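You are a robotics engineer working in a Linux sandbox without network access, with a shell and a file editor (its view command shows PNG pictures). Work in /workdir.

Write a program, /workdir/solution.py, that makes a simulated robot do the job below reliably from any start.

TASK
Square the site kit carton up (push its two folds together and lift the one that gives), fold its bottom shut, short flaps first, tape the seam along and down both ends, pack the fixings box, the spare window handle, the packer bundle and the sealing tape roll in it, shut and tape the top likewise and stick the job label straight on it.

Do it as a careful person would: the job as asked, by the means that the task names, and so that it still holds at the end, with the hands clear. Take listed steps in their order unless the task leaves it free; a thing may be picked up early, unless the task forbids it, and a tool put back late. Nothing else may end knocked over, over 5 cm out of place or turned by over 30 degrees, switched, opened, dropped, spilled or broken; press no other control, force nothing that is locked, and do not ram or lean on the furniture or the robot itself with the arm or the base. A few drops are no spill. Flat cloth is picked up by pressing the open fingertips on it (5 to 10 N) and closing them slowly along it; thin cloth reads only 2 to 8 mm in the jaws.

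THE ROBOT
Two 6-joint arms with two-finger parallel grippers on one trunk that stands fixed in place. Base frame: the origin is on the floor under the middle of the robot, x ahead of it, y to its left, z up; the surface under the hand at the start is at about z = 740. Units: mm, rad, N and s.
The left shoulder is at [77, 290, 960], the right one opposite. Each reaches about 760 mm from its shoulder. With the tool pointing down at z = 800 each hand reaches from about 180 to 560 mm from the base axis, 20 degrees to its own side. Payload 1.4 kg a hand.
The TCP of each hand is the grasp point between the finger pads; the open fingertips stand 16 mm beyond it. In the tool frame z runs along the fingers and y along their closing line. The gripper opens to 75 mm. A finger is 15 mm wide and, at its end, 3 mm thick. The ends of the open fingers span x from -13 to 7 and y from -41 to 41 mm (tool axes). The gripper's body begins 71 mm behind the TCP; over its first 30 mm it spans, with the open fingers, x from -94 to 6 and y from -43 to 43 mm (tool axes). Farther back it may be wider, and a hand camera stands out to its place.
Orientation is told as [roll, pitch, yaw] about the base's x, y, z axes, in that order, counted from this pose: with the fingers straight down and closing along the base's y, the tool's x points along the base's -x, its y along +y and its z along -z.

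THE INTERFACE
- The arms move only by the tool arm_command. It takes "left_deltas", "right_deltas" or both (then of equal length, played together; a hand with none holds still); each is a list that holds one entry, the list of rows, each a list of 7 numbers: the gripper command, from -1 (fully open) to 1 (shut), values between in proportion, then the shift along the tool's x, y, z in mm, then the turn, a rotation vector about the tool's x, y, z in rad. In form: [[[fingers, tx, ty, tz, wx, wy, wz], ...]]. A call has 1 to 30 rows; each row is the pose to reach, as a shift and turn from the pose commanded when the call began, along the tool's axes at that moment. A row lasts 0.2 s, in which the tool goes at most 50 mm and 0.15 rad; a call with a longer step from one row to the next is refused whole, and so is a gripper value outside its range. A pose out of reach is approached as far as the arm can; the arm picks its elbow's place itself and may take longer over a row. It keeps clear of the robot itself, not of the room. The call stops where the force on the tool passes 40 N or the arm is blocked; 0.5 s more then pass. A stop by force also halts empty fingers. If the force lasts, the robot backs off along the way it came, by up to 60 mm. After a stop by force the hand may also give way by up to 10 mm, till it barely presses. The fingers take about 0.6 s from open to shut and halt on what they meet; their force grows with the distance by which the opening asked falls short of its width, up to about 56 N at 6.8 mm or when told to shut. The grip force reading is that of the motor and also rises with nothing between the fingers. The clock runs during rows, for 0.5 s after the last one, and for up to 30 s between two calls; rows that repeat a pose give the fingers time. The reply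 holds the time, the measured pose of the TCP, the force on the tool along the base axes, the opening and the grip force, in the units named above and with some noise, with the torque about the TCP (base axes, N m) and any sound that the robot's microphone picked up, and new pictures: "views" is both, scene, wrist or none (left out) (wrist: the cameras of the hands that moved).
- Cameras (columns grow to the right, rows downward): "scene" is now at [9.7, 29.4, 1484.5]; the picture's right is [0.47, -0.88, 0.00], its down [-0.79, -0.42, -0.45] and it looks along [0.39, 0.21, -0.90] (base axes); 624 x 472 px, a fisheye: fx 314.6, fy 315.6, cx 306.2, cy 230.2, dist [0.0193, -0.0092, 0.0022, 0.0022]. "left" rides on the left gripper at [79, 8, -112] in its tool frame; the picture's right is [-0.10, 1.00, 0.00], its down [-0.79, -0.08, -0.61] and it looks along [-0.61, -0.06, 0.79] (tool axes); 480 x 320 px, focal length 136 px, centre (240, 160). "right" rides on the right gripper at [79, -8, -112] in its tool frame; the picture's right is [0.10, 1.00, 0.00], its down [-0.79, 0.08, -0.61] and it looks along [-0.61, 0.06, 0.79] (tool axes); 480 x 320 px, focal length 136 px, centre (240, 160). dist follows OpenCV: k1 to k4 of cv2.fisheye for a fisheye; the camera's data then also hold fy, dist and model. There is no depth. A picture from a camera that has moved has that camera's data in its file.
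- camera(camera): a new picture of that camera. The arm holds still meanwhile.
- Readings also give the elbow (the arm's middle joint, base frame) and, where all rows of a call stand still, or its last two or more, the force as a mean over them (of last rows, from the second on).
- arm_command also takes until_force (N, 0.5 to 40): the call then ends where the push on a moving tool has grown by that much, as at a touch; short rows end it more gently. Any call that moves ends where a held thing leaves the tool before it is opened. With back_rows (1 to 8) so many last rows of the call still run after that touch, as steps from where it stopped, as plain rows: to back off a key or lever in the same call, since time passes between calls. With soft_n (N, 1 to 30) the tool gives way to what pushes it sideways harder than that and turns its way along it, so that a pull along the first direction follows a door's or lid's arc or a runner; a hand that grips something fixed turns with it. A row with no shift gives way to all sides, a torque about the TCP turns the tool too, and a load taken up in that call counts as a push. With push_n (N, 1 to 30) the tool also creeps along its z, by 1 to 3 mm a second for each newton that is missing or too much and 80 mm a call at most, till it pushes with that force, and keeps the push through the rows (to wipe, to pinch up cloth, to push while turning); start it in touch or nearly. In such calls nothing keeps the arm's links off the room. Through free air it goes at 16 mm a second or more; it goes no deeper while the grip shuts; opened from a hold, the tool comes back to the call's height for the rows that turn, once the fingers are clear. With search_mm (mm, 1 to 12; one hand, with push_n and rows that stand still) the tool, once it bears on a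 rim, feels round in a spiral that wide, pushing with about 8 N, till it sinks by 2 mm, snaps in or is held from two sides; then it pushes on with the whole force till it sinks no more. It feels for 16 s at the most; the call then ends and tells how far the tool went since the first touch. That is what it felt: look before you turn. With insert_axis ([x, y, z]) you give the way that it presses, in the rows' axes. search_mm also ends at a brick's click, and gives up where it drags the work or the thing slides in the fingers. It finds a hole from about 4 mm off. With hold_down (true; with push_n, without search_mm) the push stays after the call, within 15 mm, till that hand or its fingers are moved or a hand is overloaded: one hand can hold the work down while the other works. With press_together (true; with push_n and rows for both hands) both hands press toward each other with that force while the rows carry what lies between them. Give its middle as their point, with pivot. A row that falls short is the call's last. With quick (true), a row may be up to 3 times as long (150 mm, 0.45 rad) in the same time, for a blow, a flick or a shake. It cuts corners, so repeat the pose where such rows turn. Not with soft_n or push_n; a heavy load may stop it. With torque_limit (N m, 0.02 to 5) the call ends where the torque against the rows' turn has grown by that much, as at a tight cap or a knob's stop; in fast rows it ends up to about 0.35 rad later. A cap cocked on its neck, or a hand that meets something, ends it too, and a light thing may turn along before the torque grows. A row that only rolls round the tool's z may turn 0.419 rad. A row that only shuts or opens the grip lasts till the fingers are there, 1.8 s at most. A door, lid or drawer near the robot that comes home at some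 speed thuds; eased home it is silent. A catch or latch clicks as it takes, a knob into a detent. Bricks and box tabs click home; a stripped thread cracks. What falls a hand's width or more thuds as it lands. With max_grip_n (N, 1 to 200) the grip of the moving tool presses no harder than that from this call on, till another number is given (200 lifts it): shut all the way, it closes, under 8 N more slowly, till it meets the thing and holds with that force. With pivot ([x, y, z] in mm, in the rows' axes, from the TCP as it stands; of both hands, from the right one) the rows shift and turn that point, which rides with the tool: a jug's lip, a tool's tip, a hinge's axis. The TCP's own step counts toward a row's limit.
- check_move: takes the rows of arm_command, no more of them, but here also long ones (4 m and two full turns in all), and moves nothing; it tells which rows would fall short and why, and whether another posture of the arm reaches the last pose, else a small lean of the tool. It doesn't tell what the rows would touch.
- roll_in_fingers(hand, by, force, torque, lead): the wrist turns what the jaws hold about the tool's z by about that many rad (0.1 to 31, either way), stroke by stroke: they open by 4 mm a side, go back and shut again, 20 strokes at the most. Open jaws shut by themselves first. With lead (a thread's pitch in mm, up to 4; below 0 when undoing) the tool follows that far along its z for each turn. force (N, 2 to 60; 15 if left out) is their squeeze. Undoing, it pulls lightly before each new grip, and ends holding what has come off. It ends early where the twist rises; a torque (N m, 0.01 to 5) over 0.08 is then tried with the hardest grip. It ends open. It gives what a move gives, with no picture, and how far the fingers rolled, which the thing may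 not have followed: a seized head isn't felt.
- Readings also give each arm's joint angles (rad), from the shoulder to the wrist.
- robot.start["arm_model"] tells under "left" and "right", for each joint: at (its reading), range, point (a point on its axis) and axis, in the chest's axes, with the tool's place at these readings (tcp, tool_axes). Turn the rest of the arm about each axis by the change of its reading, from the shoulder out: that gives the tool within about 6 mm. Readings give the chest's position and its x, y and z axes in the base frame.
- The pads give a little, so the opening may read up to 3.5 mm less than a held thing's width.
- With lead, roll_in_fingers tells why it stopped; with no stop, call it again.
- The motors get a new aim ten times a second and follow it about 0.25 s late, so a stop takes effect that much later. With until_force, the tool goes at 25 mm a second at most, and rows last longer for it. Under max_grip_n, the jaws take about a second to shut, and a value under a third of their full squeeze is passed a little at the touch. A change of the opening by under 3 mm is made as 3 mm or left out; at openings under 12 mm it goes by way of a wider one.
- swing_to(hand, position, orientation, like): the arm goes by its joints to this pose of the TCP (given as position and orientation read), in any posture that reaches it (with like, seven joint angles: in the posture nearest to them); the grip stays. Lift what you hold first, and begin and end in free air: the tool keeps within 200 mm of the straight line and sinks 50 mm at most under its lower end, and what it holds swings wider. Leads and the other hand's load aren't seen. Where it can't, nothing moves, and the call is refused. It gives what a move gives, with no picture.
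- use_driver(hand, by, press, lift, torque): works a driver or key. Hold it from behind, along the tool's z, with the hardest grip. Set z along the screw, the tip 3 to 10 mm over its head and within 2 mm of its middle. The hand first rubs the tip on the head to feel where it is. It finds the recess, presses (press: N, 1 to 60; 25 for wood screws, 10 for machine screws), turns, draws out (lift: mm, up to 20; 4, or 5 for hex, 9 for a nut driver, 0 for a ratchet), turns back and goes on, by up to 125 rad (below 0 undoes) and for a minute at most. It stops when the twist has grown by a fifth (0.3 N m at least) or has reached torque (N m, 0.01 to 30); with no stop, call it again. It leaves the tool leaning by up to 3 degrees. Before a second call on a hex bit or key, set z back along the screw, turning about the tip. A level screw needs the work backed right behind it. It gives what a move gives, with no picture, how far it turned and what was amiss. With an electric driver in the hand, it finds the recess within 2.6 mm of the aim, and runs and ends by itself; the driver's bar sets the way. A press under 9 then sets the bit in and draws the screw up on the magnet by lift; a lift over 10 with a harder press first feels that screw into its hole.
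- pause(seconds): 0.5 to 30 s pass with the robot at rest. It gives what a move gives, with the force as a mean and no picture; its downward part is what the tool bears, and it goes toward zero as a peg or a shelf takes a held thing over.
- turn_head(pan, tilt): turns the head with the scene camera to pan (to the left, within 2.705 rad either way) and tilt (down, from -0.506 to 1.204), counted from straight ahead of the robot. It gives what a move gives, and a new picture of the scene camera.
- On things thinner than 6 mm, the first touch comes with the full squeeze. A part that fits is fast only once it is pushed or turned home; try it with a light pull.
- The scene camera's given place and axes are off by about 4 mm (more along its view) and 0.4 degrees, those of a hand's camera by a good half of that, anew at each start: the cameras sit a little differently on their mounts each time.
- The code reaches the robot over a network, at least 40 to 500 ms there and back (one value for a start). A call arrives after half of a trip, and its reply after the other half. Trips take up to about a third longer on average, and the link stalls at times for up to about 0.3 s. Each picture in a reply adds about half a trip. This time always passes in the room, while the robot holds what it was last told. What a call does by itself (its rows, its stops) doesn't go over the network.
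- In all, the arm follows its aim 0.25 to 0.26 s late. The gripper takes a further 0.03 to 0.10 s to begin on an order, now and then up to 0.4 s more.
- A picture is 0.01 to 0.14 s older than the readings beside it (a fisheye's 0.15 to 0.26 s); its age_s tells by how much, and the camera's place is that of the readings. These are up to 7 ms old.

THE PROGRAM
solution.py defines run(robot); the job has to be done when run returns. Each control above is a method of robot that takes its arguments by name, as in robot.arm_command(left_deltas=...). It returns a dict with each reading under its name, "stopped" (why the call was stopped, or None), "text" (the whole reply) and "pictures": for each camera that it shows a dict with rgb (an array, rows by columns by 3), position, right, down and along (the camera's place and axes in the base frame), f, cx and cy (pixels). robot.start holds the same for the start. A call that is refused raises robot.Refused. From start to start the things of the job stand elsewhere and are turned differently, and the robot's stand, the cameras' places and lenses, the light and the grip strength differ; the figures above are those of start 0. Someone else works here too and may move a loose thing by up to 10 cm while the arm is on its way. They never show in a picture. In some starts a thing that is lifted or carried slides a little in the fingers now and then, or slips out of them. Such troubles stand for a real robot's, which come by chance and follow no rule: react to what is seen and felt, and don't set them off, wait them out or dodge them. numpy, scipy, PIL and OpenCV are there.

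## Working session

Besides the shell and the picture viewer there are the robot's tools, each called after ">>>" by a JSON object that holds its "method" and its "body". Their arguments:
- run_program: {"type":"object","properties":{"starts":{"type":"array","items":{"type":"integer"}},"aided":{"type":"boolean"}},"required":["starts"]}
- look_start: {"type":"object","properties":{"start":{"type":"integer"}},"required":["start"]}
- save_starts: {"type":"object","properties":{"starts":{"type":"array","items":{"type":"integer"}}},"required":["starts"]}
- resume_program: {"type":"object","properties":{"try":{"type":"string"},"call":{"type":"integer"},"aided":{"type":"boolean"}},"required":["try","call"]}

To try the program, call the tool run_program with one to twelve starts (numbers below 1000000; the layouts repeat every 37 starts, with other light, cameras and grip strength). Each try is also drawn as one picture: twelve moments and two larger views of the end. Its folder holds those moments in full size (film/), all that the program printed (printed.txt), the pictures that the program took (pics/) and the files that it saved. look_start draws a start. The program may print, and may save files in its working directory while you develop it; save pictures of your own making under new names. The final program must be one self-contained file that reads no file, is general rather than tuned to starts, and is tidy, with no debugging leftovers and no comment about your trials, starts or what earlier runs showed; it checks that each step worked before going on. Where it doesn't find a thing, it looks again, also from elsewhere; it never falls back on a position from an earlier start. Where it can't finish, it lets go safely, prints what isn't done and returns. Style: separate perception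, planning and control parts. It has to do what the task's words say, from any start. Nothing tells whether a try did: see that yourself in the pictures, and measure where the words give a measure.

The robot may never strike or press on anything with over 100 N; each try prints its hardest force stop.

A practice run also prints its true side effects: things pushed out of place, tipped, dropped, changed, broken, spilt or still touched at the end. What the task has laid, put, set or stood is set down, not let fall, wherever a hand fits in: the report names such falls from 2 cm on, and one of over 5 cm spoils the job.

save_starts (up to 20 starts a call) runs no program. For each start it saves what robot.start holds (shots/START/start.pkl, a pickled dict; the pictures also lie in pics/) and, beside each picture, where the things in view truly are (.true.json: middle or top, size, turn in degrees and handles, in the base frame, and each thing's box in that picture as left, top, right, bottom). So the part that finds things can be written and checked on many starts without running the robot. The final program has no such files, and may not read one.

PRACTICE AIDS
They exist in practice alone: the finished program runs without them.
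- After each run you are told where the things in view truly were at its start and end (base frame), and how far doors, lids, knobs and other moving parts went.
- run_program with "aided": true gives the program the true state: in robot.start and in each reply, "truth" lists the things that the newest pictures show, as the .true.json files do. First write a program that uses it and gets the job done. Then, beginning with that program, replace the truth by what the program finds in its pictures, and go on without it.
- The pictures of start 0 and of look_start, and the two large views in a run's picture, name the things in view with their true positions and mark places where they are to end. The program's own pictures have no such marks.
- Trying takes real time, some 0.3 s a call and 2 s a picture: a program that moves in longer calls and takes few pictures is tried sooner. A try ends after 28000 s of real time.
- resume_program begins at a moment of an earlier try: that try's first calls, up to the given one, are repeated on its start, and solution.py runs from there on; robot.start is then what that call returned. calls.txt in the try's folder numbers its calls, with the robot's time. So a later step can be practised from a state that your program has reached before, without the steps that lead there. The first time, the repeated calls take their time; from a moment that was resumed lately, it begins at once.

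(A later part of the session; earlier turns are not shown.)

```bash
cd /workdir && ls && wc -l prog/*.py && ls tries 2>/dev/null | tail -15
```

```text
__pycache__
build.sh
dry.py
exp.py
exp_gunpick.py
exp_sq.py
exp_tape1.py
exp_tape2.py
exp_tape3.py
exp_turn.py
mk.sh
mont.py
n.sh
pics
prog
runs
sheet.py
shots
solution.py
src
start0
tmp
tools_mont.py
tools_tab.py
    36 prog/00_head.py
   158 prog/10_geometry.py
   156 prog/20_arm.py
   159 prog/30_things.py
   429 prog/40_camera.py
   332 prog/45_moves.py
   554 prog/50_plan.py
   262 prog/60_control.py
   349 prog/65_skills.py
   477 prog/70_job.py
    64 prog/90_dev.py
    33 prog/95_exp.py
  3009 total
```

```bash
cd /workdir && cat prog/70_job.py
```

```text
# --------------------------------------------------------------------------------------
# The job
# --------------------------------------------------------------------------------------

Held = namedtuple("Held", "thing grasp")  # the thing as it lay before it was picked up


class Workshop:
    """Keeps track of the things, and handles them: it looks, plans, moves and checks."""

    def __init__(self, robot):
        self.arms = Arms(robot)
        self.eyes = Eyes(robot, self.arms)
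        self.skills = Skills(self.arms)
        self.bench = None
        self.things = {}  # what lies or stands on the bench, by name
        self.held = {}  # by hand
        self.maybe = []  # what else the carton may have become
        self.lost = []  # things that have slipped or been moved, and are yet to be found
        self.homes = {}  # where each thing was first picked up, by name
        self.packed = []

    @property
    def plan(self):
        return Planner(self.bench, self.things)

    def others(self, *names):
        return [thing for name, thing in self.things.items() if name not in names]

    def boxes(self, *names):
        return boxes_of(self.others(*names)) + bench_top()

    def seek(self, expected, picture, anywhere=False):
        """Finds a thing: as it should be, near there, folded otherwise, anywhere on the bench, and
        with the head turned. Each way that it has to go on, it asks less of the fit."""
        def tries():
            if not anywhere:
                yield 0.78, find(picture, expected, others, 0)
                yield 0.64, find(picture, expected, others, 130, kind in GRIPS)
                yield 0.6, find(picture, refolded(expected[0]), others, 130)
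            for pan, enough in ((None, 0.6), (0.3, 0.5), (-0.6, 0.5)):
                yield enough, find(self.eyes.head(pan) if pan else picture, middle, others, 660, True)

        kind, best = expected[0].kind, Choice(0.0, None)
        others = self.others(kind.name)
        middle = [thing.moved(thing.spot._replace(x=self.bench.spot.x - 80, y=self.bench.spot.y))
                  for thing in expected]
        for enough, found in tries():
            best = max(best, found, key=lambda choice: choice.merit)
            if best.merit >= enough - 0.1 * (kind in GRIPS):
                break
        return best.option_or(f"the {kind.name} is not seen")

    def survey(self):
        for hand in SIDE:
            self.arms.swing(hand, resting(hand))
        self.bench = self.eyes.find_bench()
        picture = self.eyes.head()
        back = Thing(LEAFLET, self.bench.spot._replace(x=self.bench.spot.x + BENCH_DEPTH / 3))
        self.things[LEAFLET.name] = search(picture, back, [], 250, LEAFLET.yaws)[0]
        for kind in (LYING, GUN, FEEDER, *CONTENTS):
            unplaced = Thing(kind, self.bench.spot, (2.0,) if kind is LYING else ())
            self.things[kind.name] = self.seek([unplaced], picture, anywhere=True)
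        if slots_favour(picture, self.things["carton"]) < 0:
            self.things["carton"] = turned_round(self.things["carton"])

    def calibrate(self):
        for hand in SIDE:
            sightings = []
            for pose in viewpoints(hand):
                self.arms.travel(hand, pose, self.boxes())
                sightings.append(self.eyes.sighting(hand))
            self.arms.rest(self.boxes())
            calibration, fit = fit_hand(hand, sightings, [self.bench, *self.others()])
            note('cal',hand,fit.support,fit.points,fit.values[:6]*1000,fit.values[6:9])
            expect(fit.support > 0.4, f"the {hand} hand's pictures do not agree with the head's")
            self.arms.calibration[hand] = calibration

    def look(self, name="carton"):
        """Finds one thing for sure and the others as far as they show, with the arms out of sight."""
        self.arms.rest(self.boxes())
        picture = self.eyes.head()
        expected = [self.things["carton"], *self.maybe]
        carton = self.seek(expected, picture)
        if carton.kind is LYING and (is_flat(carton) or is_square(carton)) and all(
                abs(wrap(carton.spot.yaw - thing.spot.yaw)) > 90 for thing in expected):
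            carton = turned_round(carton)
        self.things["carton"], self.maybe = carton, []
        while self.lost:
            self.find_again(self.lost[-1], picture)
            self.lost.pop()
        for thing in self.others("carton", LEAFLET.name):
            others = self.others(thing.kind.name)
            found, fit = refine([picture], thing, others)
            if thing.kind.name == name:
                found = self.seek([thing], picture)
            elif fit.points < 30 or fit.support < 0.6:
                found = fit.points >= 30 and find(picture, [thing], others, 130, True).option
            self.things[thing.kind.name] = found or thing
        note('look',[(n[:4],np.array(t.spot).round().tolist()) for n,t in self.things.items()])
        return self.things[name]

    def find_again(self, thing, picture):
        """A thing that was lost over the open carton and doesn't lie beside it is in it."""
        carton = self.things["carton"]
        if carton.kind is UPRIGHT and thing.kind in CONTENTS and gap_on_bench(*(
                each.boxes()[0] for each in (carton, thing))) < 0:
            beside = find(picture, [thing], self.others(thing.kind.name), 220, True)
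            if beside.merit < 0.65:
                self.packed.append(thing.kind)
                return
        self.things[thing.kind.name] = self.seek([thing], picture)

    def confirm(self, thing, hand=None):
        """Checks that a thing has not been moved while the hands came. With a hand's camera,
        it gives the thing as that hand has to meet it."""
        others = self.others(thing.kind.name)
        if hand:
            found, fit = refine([self.eyes.wrist(hand)], thing, others)
            note('confirm',thing.kind.name,hand,np.array(found.spot)-thing.spot,fit.support,fit.points)
            if fits(fit) and apart(found.spot, thing.spot) < 18:
                return found
        if has_moved(self.eyes.head(), thing, others) or hand and fit.support < 0.3 and fit.points > 30:
            if thing.kind.name != "carton":
                self.lost.append(thing)
            raise Trouble(f"the {thing.kind.name} has been moved")
        return thing

    def track(self, carton, leeway=0.0):
        """Where the carton is that the hands hold shut, if it is seen to have slid by over a leeway."""
        picture, shut = self.eyes.head(), [carton._replace(angles=SHUT)]
        found = first_good((find(picture, shut, self.others("carton"), radius) for radius in (0, 50)), 0.7)
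        if found.merit > 0.7 and not near(found.option.spot, carton.spot, leeway, leeway / 3):
            note('slid',np.array(found.option.spot)-carton.spot)
            self.things["carton"] = carton = carton.moved(found.option.spot)
        return carton

    def approach(self, aims, opening=0.0):
        self.arms.fingers(**dict.fromkeys(aims, opening))
        for hand, aim in aims.items():
            self.arms.travel(hand, aim.pose, self.boxes())

    def take(self, hand, thing, grasp):
        self.approach({hand: Aim(above(compose(thing.frame, grasp), HOVER))}, jaws_for(thing.kind, grasp))
        thing = self.confirm(thing, hand)
        self.skills.grip(hand, thing, grasp)
        self.homes.setdefault(thing.kind.name, thing.spot)
        return thing

    def pick(self, hand, thing, grasp):
        self.held[hand] = Held(self.take(hand, thing, grasp), grasp)
        del self.things[thing.kind.name]
        self.skills.lift(hand, HOVER)
        expect(self.skills.holds(hand), f"the {thing.kind.name} has slipped")

    def put(self, hand, target):
        thing, grasp = self.held[hand]
        pose = compose(target, grasp)
        self.arms.travel(hand, above(pose, 45), self.boxes())
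        self.skills.set_down(hand, pose, 45)
        self.things[thing.kind.name] = thing.moved(spot_of(target))
        del self.held[hand]

    def move_thing(self, way):
        """Carries out a drag or a transfer. The gun would swing in a leaning grip, so then it is slid."""
        name = way.thing.kind.name
        if isinstance(way, Drag):
            self.approach({press.hand: pressing_on(press, way.thing.spot, 40) for press in way.presses})
            self.confirm(way.thing)
            self.things[name] = way.thing.moved(way.spot)
            self.maybe = [way.thing] if name == "carton" else []
            self.skills.drag(way)
        elif way.thing.kind is GUN and lean_of(way.grasp) > 0.1:
            gun = self.take(way.hand, way.thing, way.grasp)
            self.things[name] = gun.moved(spot_of(way.target))
            self.skills.slide(way.hand, gun, way.grasp, spot_of(way.target))
        else:
            self.pick(way.hand, way.thing, way.grasp)
            self.put(way.hand, way.target)

    def shift(self, choice):
        hold, landed = choice.option_or("no hold is found for the carton")
        note('shift',choice.merit,np.array(landed.spot),hold[-2:])
        carton = self.things["carton"]
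        if isinstance(hold, FlapHold):
            self.approach({"left": by_the_flap(hold, 0, 55)}, 44.0)
        else:
            self.approach({hand: beside(hand, hold) for hand in SIDE})
        self.confirm(carton)
        self.things["carton"], self.maybe = landed, [carton]
        if isinstance(hold, FlapHold):
            self.skills.move_by_the_flap(hold)
        else:
            self.skills.shift(hold)

    def bring(self, spot_for):
        """Carries the standing carton until it is where a planner's method wants it."""
        for _ in range(5):
            carton = self.look()
            spot = spot_for(self.plan, carton)
            if spot == carton.spot:
                return carton
            self.shift(self.plan.carry(carton, spot))
        raise Trouble("the carton does not get to its place")

    def withdraw(self):
        """Stops pushing, puts back what the hands hold, and takes them clear."""
        self.arms.relax()
        for hand in list(self.held):
            if not self.skills.holds(hand):
                thing, grasp = self.held.pop(hand)
                self.arms.load[hand] = NOTHING
                self.lost.append(thing.moved(spot_of(compose(self.arms.pose(hand), seen_from(grasp, BASE)))))
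        for hand in SIDE:
            if hand not in self.held and 1 < self.arms.opening(hand) and self.arms.asked[hand] == 0:
                self.arms.fingers(**{hand: min(self.arms.opening(hand) + 20, WIDE_OPEN)})
                self.arms.load[hand] = NOTHING
            if gap_to_boxes(self.arms.balls(hand), boxes_of(self.others())) < 12:
                self.arms.back_off(hand)
        for hand in sorted(SIDE, key=self.held.__contains__):
            if hand in self.held:
                self.put(hand, self.held[hand].thing.frame)
            self.arms.rest(self.boxes(), [hand])


class Job(Workshop):
    """The steps of the job. Each starts from what it sees, so that it can be tried again."""

    def __init__(self, robot):
        super().__init__(robot)
        self.pinch = None  # how the label is held

    def prepare(self):
        self.survey()
        self.calibrate()

    def make_room(self):
        for _ in range(10):
            self.look()
            way = self.plan.clearing()
            if way is None:
                return
            self.move_thing(way)

    def square(self):
        for _ in range(7):
            lying = self.look()
            spot = self.plan.squaring_spot(lying) if lying.kind is LYING else lying.spot
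            if spot != lying.spot:
                self.move_thing(self.plan.drag(lying, spot).option_or("the carton can't be dragged"))
            elif is_square(lying):
                return
            else:
                self.approach({hand: before_fold(hand, lying) for hand in SIDE})
                self.confirm(lying)
                self.things["carton"], self.maybe = lying._replace(angles=(90.0,)), [lying]
                self.skills.open_up(lying)
        raise Trouble("the carton does not stay square")

    def turn(self, to, ways):
        """Tips the carton over, by the planner's method for the way it stands, until it is of a kind."""
        for _ in range(3 * len(ways) + 1):
            carton = self.look()
            if carton.kind is to:
                return
            self.shift(ways[carton.kind](self.plan, carton))
        raise Trouble("the carton does not turn over")

    def turn_bottom_up(self):
        self.square()
        self.turn(UPSIDE_DOWN, {LYING: Planner.stand_up})

    def turn_upright(self):
        self.turn(UPRIGHT, {UPSIDE_DOWN: Planner.tip_on_end, ON_END: Planner.tip_upright})

    def fold_short_flaps(self):
        carton = self.bring(Planner.folding_spot)
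        self.approach({hand: on_short_flap(hand, carton, min(carton.angles[:2]), gap=22) for hand in SIDE})
        carton = self.confirm(carton)
        self.things["carton"] = carton._replace(angles=(85.0, 85.0, *carton.angles[2:]))
        self.maybe = [carton]
        angles = np.linspace(min(carton.angles[:2]), OVERBEND[carton.kind], 13)
        expect(self.skills.bend_flaps(on_short_flap, carton, angles, 30), "the short flaps do not go down")

    def crease(self, carton, side):
        def start():
            return carton.angles[2 if side > 0 else 3]

        crease = self.plan.crease(carton, side).option_or("a long flap is out of reach")
        self.approach({crease.hand: creasing(crease, carton, start(), 55)}, 44.0)
        carton = self.confirm(carton)
        rests = (CREASE_REST, carton.angles[3]) if side > 0 else (carton.angles[2], CREASE_REST)
        self.things["carton"] = carton._replace(angles=(*carton.angles[:2], *rests))
        self.skills.crease(crease, carton, start())

    def fold_long_flaps(self):
        if min(self.look().angles[:2]) < 70:
            self.fold_short_flaps()
        carton = self.bring(Planner.taping_spot)
        for side in uncreased(carton):
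            self.crease(carton, side)
            carton = self.look()
        start = min(carton.angles[2:])
        self.approach({hand: on_long_flap(hand, carton, start, gap=25) for hand in SIDE})
        carton = self.confirm(carton)
        if not self.skills.bend_flaps(on_long_flap, carton, np.linspace(start, 90, 7), 10):
            self.things["carton"] = carton._replace(angles=(60.0, 60.0, *carton.angles[2:]))
            raise Trouble("the long flaps do not go down")
        self.things["carton"] = carton._replace(angles=(88.0, 88.0, LONG_FLAP_REST, LONG_FLAP_REST))

    def lay_gun_to_hand(self):
        for enough in (0.8, 0.5, 0.5, 0.2):
            gun = self.look(GUN.name)
            if self.plan.to_hand(gun) > enough:
                return gun
            self.move_thing(self.plan.gun_to_hand().option_or("the tape gun is out of reach"))
        raise Trouble("the tape gun can't be laid to hand")

    def taped(self):
        carton = self.look()
        seam, end = tape_share(self.eyes.head(), carton)
        note('taped',seam,end,np.array(carton.angles))
        return min(carton.angles) > 75 and seam > 0.8 and end > 0.5

    def tape(self):
        if not self.taped():
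            self.run_the_gun_over()
            self.withdraw()
            expect(self.taped(), "the tape does not lie along the seam and down the end")

    def run_the_gun_over(self):
        self.lay_gun_to_hand()
        carton = self.bring(Planner.taping_spot)
        self.pick("right", self.things[GUN.name], TAPING_GRASP)
        self.approach({"left": astride_seam(carton, 70)}, WIDE_OPEN)
        carton = self.confirm(carton)
        expect(self.skills.hold_shut(carton, astride_seam) < 20, "the flaps do not stay down")
        carton = self.track(carton)
        taping = Taping(self.arms, carton)
        taping.find_carton(self.boxes())
        taping.up_the_far_end()
        taping.over_the_far_edge()
        self.skills.follow({"left": [astride_seam(carton, 0), astride_seam(carton, 35)]})
        self.arms.fingers(left=0.0)
        self.skills.follow({"left": [beside_seam(carton, 45)]}, 12)
        self.skills.hold_shut(carton, beside_seam)
        taping.carton = carton = self.track(carton, 8)
        taping.along_the_seam()
        taping.down_the_near_end()
        self.things["carton"], self.maybe = carton._replace(angles=SHUT), [carton]
        expect(taping.cut(), "the tape is not cut")
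        self.skills.follow({"left": [beside_seam(carton), beside_seam(carton, 50)]})
        self.arms.rest(self.boxes(), ["left"])

    def pack(self, kind):
        for _ in range(4):
            carton = self.look() if self.packed else self.bring(Planner.packing_spot)
            if kind in self.packed:
                return
            self.look(kind.name)
            way = self.plan.packing(kind)
            if way.target.p[2] == TABLE:
                self.move_thing(way)
                continue
            self.pick(way.hand, way.thing, way.grasp)
            height = OVER_FLAPS - way.target.p[2]
            self.arms.travel(way.hand, above(compose(way.target, way.grasp), height), self.boxes())
            frame, berth = self.confirm(carton).frame, seen_from(carton.frame, way.target)
            self.skills.set_down(way.hand, compose(compose(frame, berth), way.grasp), height,
                                 BERTHS[kind].aside * frame.R[:, 1])
            del self.held[way.hand]
            self.packed.append(kind)
            return
        raise Trouble(f"the {kind.name} can't be brought into reach")

    def put_gun_back(self):
        for _ in range(3):
            gun = self.look(GUN.name)
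            if near(gun.spot, self.homes[GUN.name], 32, 18):
                return
            self.move_thing(self.plan.gun_home(self.homes[GUN.name]).option_or("the tape gun's place is out of reach"))
        raise Trouble("the tape gun is not back in its place")

    def take_label(self):
        carton = self.bring(Planner.labelling_spot)
        pinch = self.plan.labelling(carton).option_or("the label is out of reach")
        feeder = self.look(FEEDER.name)
        self.approach({pinch.hand: pinching(pinch, label_frame(feeder), *LABEL_PEEL[0], back=50)}, 32.0)
        frame = label_frame(self.confirm(feeder, pinch.hand))
        self.skills.peel_label(pinch, frame)
        self.approach({pinch.hand: pinching(pinch, compose(rim(carton), pinch.place), *LABEL_LAY[0])})
        left_behind = find_label(self.eyes.head(), frame)[1]
        note('feeder',left_behind.support,left_behind.points)
        expect(left_behind.points < 20 or left_behind.support < 0.6, "the label has stayed on its feeder")
        self.pinch = pinch

    def lay_label(self):
        """The other hand presses the label's far part on before the fingers let its end go."""
        pinch, carton = self.pinch, self.things["carton"]
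        if self.arms.asked[pinch.hand] > 0:
            return
        if self.arms.at_rest(pinch.hand):
            carton = self.look()
            self.approach({pinch.hand: pinching(pinch, compose(rim(carton), pinch.place), *LABEL_LAY[0])})
        target, other = compose(rim(self.confirm(carton)), pinch.place), OTHER[pinch.hand]
        for way in LABEL_LAY:
            self.arms.settle(pinch.hand, pinching(pinch, target, *way), 2, step=4)
        self.approach({other: on_label(other, carton, target, 35, 50)})
        self.skills.press_label(other, carton, target, 35)
        self.skills.let_label_go(pinch, target)
        self.skills.follow({other: [on_label(other, carton, target, 35, 50)]})

    def label_on(self, carton):
        target = compose(rim(carton), self.pinch.place)
        label, fit = find_label(self.eyes.head(), target)
        note('label',np.array(label.spot)-spot_of(target),fit.support,fit.points)
        expect(fits(fit), "the label is not seen on the carton")
        return pose_of(label.spot, target.p[2])

    def press_label_on(self):
        carton, hand = self.look(), OTHER[self.pinch.hand]
        label = self.label_on(carton)
        self.approach({hand: on_label(hand, carton, label, 48, 50)})
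        for x in range(48, -49, -16):
            self.skills.press_label(hand, carton, label, x)
            self.skills.follow({hand: [on_label(hand, carton, label, x, 22)]})
        carton = self.look()
        skew = wrap(spot_of(self.label_on(carton)).yaw - carton.spot.yaw, 180)
        if abs(skew) > 6:
            print(f"The label has stuck {abs(skew):.0f} degrees askew.")

    def steps(self):
        shutting = (("fold the {} short flaps", self.fold_short_flaps),
                    ("fold the {} long flaps", self.fold_long_flaps), ("tape the {}", self.tape))
        return [("find the things", self.prepare),
                ("make room", self.make_room),
                ("square the carton up", self.square),
                ("turn its bottom up", self.turn_bottom_up),
                *((what.format("bottom"), step) for what, step in shutting),
                ("turn it upright", self.turn_upright),
                *(("pack the " + kind.name, functools.partial(self.pack, kind)) for kind in CONTENTS),
                *((what.format("top"), step) for what, step in shutting),
                ("put the tape gun back", self.put_gun_back),
                ("take the label", self.take_label),
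                ("lay it on the carton", self.lay_label),
                ("press it on", self.press_label_on)]

    def attempt(self, step, tries=5):
        """Runs a step, and after a trouble takes the hands clear and runs it again."""
        for n in range(tries):
            try:
                if n:
                    self.withdraw()
                return step()
            except (Trouble, self.arms.robot.Refused) as trouble:
                say('TROUBLE',trouble)
                complaint = str(trouble)
        raise Trouble(complaint)

    def leave(self):
        """Leaves an unfinished job as tidy as it can be left."""
        for step in (self.withdraw, self.put_gun_back) if GUN.name in self.homes else (self.withdraw,):
            with contextlib.suppress(Trouble):
                self.attempt(step, 2)


def run(robot):
    job = Job(robot)
    steps = job.steps()
    for n, (_, step) in enumerate(steps):
        try:
            job.attempt(step)
        except Trouble as trouble:
            job.leave()
            print(f"Stopped because {trouble}. Not done:", "; ".join(name for name, _ in steps[n:]))
            return
    print("The carton is packed, taped and labelled.")
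```

```bash
cd /workdir && cat prog/60_control.py
```

```text
# --------------------------------------------------------------------------------------
# Control
# --------------------------------------------------------------------------------------

Load = namedtuple("Load", "weight centre balls")  # what a hand carries, in its tool's axes
NOTHING = Load(0.0, np.zeros(3), np.zeros((0, 4)))
Shortfall = namedtuple("Shortfall", "row why mm rad")


def expect(holds, complaint):
    if not holds:
        raise Trouble(complaint)


def paced(start, goal, step, turn):
    """Rows that take the hands from some poses to others, in steps and turns no longer than these."""
    count = math.ceil(max(max(np.linalg.norm(goal[hand].p - start[hand].p) / step,
                              np.linalg.norm(turn_between(start[hand].R, goal[hand].R)) / turn, 1)
                          for hand in goal))
    return [{hand: blend(start[hand], goal[hand], n / count) for hand in goal} for n in range(1, count + 1)]


def shortfalls(reply):
    found = {hand: re.search(r"row (\d+): ([^;]*); short by ([\d.]+) mm and ([\d.]+) rad", str(reply[key]))
             for hand in SIDE for key in reply if f"{hand} hand out of reach" in key}
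    return {hand: Shortfall(int(match[1]), match[2], float(match[3]), float(match[4]))
            for hand, match in found.items() if match}


def stopped_at(start, goal, short):
    """Where a hand is left on its way from one row to the next."""
    whole = np.linalg.norm(goal.p - start.p) + 200 * np.linalg.norm(turn_between(start.R, goal.R))
    return blend(goal, start, min(1.0, (short.mm + 200 * short.rad) / max(whole, 1.0)))


class Arms:
    """Moves the hands to true poses, making up for their errors and for their softness."""

    def __init__(self, robot):
        self.robot = robot
        self.reply = robot.start
        self.calibration = {hand: Calibration.of(np.zeros(15)) for hand in SIDE}
        self.told = {hand: self.read(hand) for hand in SIDE}
        self.asked = {hand: min(self.opening(hand), WIDE_OPEN) for hand in SIDE}
        self.load = dict.fromkeys(SIDE, NOTHING)
        self.trim = {hand: np.zeros(3) for hand in SIDE}
        self.unsure = set(SIDE)  # hands whose commanded pose is not known exactly
        self.heard = ""

    def read(self, hand):
        turn = Rotation.from_euler("xyz", self.reply[hand + "_orientation"]).as_matrix()
        return Pose(np.array(self.reply[hand + "_position"], float), turn @ TOOL_DOWN)

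    def opening(self, hand):
        return float(self.reply[hand + "_opening"])

    def joints(self, hand):
        return inverse(hand, self.read(hand))

    def pose(self, hand):
        return self.calibration[hand].tool(hand, self.joints(hand))

    def tip(self, hand):
        return point(self.pose(hand), *FINGERTIP)

    def on_tool(self, hand):
        return np.vstack([self.load[hand].balls, hand_balls(max(self.opening(hand), 0.0))])

    def balls(self, hand):
        return arm_balls(hand, inverse(hand, self.pose(hand)), self.on_tool(hand))

    def sag(self, hand, pose):
        weight, centre, _ = self.load[hand]
        return give(hand, inverse(hand, pose), point(pose, *centre)) @ (weight * UP)

    def felt(self, hand, at):
        """The force that the tool puts on something at a point, from how its joints give way."""
        pose = self.pose(hand)
        bent = inverse(hand, self.told[hand]) - self.joints(hand) - self.sag(hand, pose)
        return np.linalg.lstsq(give(hand, inverse(hand, pose), at) / FRICTION[:, None],
                               bent / FRICTION, rcond=None)[0]

    def order(self, hand, aim):
        """The pose to command for an aim. If it lay too far off, the arm would count as blocked."""
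        q = self.calibration[hand].readings(hand, Pose(aim.pose.p + self.trim[hand], aim.pose.R))
        bend = give(hand, inverse(hand, aim.pose), aim.point) @ aim.force
        lag = np.linalg.norm(forward(hand, q + bend).p - forward(hand, q).p)
        bend *= min(1.0, (45 + 4.2 * np.linalg.norm(aim.force)) / max(lag, 1.0))
        return forward(hand, within_limits(q + self.sag(hand, aim.pose) + bend))

    def row(self, hand, pose):
        p, R = self.told[hand]
        return [1 - 2 * self.asked[hand] / WIDE_OPEN, *(R.T @ (pose.p - p)).tolist(),
                *turn_between(R, pose.R).tolist()]

    def play(self, rows, **options):
        """A row that falls short ends its call. If that is by little, the rest are played on."""
        while rows:
            rows = [dict(self.told), *paced(self.told, rows[0], 48.0, 0.145), *rows[1:]]
            self.reply = self.robot.arm_command(**options, **{
                hand + "_deltas": [[self.row(hand, row[hand]) for row in rows[1:31]]] for hand in rows[1]})
            self.heard += " " + str(self.reply.get("heard") or "")
            if self.reply["stopped"]:
                self.told, self.unsure = {hand: self.read(hand) for hand in SIDE}, set(SIDE)
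                raise Trouble(self.reply["stopped"])
            shorts = shortfalls(self.reply)
            last = min((short.row for short in shorts.values()), default=len(rows[1:31]))
            self.told.update(rows[last])
            for hand, short in shorts.items():
                note('short',hand,short)
                self.told[hand] = stopped_at(rows[last - 1][hand], rows[last][hand], short)
                self.unsure.add(hand)
            for hand, short in shorts.items():
                expect(short.mm < 20 and short.rad < 0.1, f"the {hand} hand falls short ({short.why})")
            rows = rows[last + 1:]

    def move(self, step=20.0, turn=0.1, stay=0, **paths):
        """Takes each hand through its list of aims, in straight lines and in step with the other."""
        last, rows = self.told, []
        for k in range(max(len(path) for path in paths.values())):
            goal = {hand: self.order(hand, path[min(k, len(path) - 1)]) for hand, path in paths.items()}
            rows += [{hand: reachable(hand, pose) for hand, pose in row.items()}
                     for row in paced(last, goal, step, turn)]
            last = goal
        self.play(rows + rows[-1:] * stay)

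    def reached(self, hand, aim):
        """Where the point of the tool is that the aim is about."""
        return point(self.pose(hand), *aim.pose.R.T @ (aim.point - aim.pose.p))

    def settle(self, hand, aim, tries=4, tolerance=1.5, against=None, step=6.0):
        """Goes to an aim and trims out what friction leaves, but not along the way it pushes."""
        against = unit(aim.force) if aim.force.any() else against
        for _ in range(tries):
            self.move(step, 0.05, 1, **{hand: [aim]})
            miss = aim.point - self.reached(hand, aim)
            if against is not None:
                miss -= (miss @ against) * against
            if np.linalg.norm(miss) < tolerance:
                break
            self.trim[hand] = np.clip(self.trim[hand] + np.clip(0.6 * miss, -6, 6), -25, 25)
        return self.reached(hand, aim)

    def feel(self, hand, aim, way, far, step=4.0):
        """Steps from an aim along a way until the tool, once under way, no longer follows.
        Gives where that is."""
        last, gains = self.reached(hand, aim), []
        for distance in np.arange(8, far + 20, step):
            here = self.settle(hand, aim.shifted(distance * way), 1, 0.0, way)
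            gains.append((here - last) @ way / step)
            if max(gains[-2:]) < 0.3 and max(gains) > 0.6:
                return here
            last = here
        raise Trouble(f"the {hand} hand feels nothing where it should")

    def wait(self, seconds):
        self.reply = self.robot.pause(seconds=seconds)

    def relax(self):
        """Stops pushing."""
        for hand in SIDE:
            self.trim[hand] = np.zeros(3)
        self.move(8.0, **{hand: [Aim(self.pose(hand))] for hand in SIDE})

    def back_off(self, hand):
        """Draws a hand back along its fingers and a little up, as far as it can go."""
        p, R = self.pose(hand)
        with contextlib.suppress(Trouble):
            self.move(8.0, **{hand: [Aim(Pose(p + up * UP - back * R[:, 2], R)) for up, back in ((15, 5), (20, 45))]})

    def fingers(self, force=200.0, **openings):
        if any(abs(self.asked[hand] - opening) > 1 for hand, opening in openings.items()):
            self.asked.update(openings)
            self.play([{hand: self.told[hand] for hand in openings}] * 7, max_grip_n=force)

    def travel(self, hand, goal, boxes):
        """Goes by the joints to a pose, keeping clear of the boxes and of the other arm."""
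        self.trim[hand] = np.zeros(3)
        if hand in self.unsure:
            with contextlib.suppress(self.robot.Refused):
                self.swing(hand, self.pose(hand))
        here = within_limits(inverse(hand, self.pose(hand)))
        way = route(hand, here, within_limits(inverse(hand, goal)), self.on_tool(hand), boxes,
                    self.balls(OTHER[hand]))
        if way is None:
            raise Trouble(f"the {hand} hand finds no free way")
        path = []
        for q in way:
            count = int(np.abs(q - here).max() / 0.11) + 2
            shares = [*np.linspace(0, 1, count + 1)[1:-1], 1 - 0.4 / count, 1]
            path += [Aim(forward(hand, here + (q - here) * share)) for share in shares]
            here = q
        self.move(25.0 if self.load[hand].weight else 45.0, 0.14, 1, **{hand: path})

    def swing(self, hand, goal):
        """Lets the robot find the way, which also makes the commanded pose known exactly."""
        pose = self.order(hand, Aim(goal))
        self.reply = self.robot.swing_to(
            hand=hand, position=pose.p.tolist(), like=np.insert(inverse(hand, pose), 2, 0.0).tolist(),
            orientation=Rotation.from_matrix(pose.R @ TOOL_DOWN).as_euler("xyz").tolist())
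        self.told[hand] = pose
        self.unsure.discard(hand)

    def at_rest(self, hand):
        return np.linalg.norm(self.pose(hand).p - resting(hand).p) < 40

    def rest(self, boxes, hands=tuple(SIDE)):
        for hand in hands:
            if not self.at_rest(hand):
                self.travel(hand, resting(hand), boxes)


class Eyes:
    """Takes pictures, with the cameras' places set right."""

    AHEAD = -0.12

    def __init__(self, robot, arms):
        self.robot, self.arms = robot, arms
        self.tints, self.pan, self.head_error, self.bench = {}, None, BASE, None

    def take(self, name):
        data = self.robot.camera(camera=name)["pictures"][name]
        camera = Camera.of(data)
        balls = np.vstack([self.arms.balls(hand) for hand in SIDE])
        given = camera.pose
        if name in SIDE:
            camera.pose = compose(compose(self.arms.pose(name), seen_from(self.arms.read(name), given)),
                                  self.arms.calibration[name].mount)
        away = np.linalg.norm(balls[:, :3] - camera.pose.p, axis=1) > balls[:, 3] + 60
        picture = Picture(data["rgb"], camera, balls[away], self.tints.get(name), self.bench)
        self.tints[name] = picture.tint
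        return picture, given

    def wrist(self, hand):
        return self.take(hand)[0]

    def sighting(self, hand):
        picture, given = self.take(hand)
        return picture, self.arms.joints(hand), seen_from(self.arms.read(hand), given)

    def head(self, pan=AHEAD):
        if pan != self.pan:
            self.robot.turn_head(pan=pan, tilt=1.05)
            self.pan = pan
        picture, given = self.take("scene")
        picture.camera = picture.camera.at(compose(given, self.head_error))
        return picture

    def find_bench(self):
        """Finds the bench, and by it the head camera's error."""
        self.head_error, self.bench = BASE, None
        for pan in (self.AHEAD, -0.5, 0.3):
            picture = self.head(pan)
            given = picture.camera.pose
            bench, fit = fit_bench(picture)
            if fits(fit):
                self.head_error, self.bench = seen_from(given, picture.camera.pose), bench
                return bench
        raise Trouble("the bench is not seen")
```

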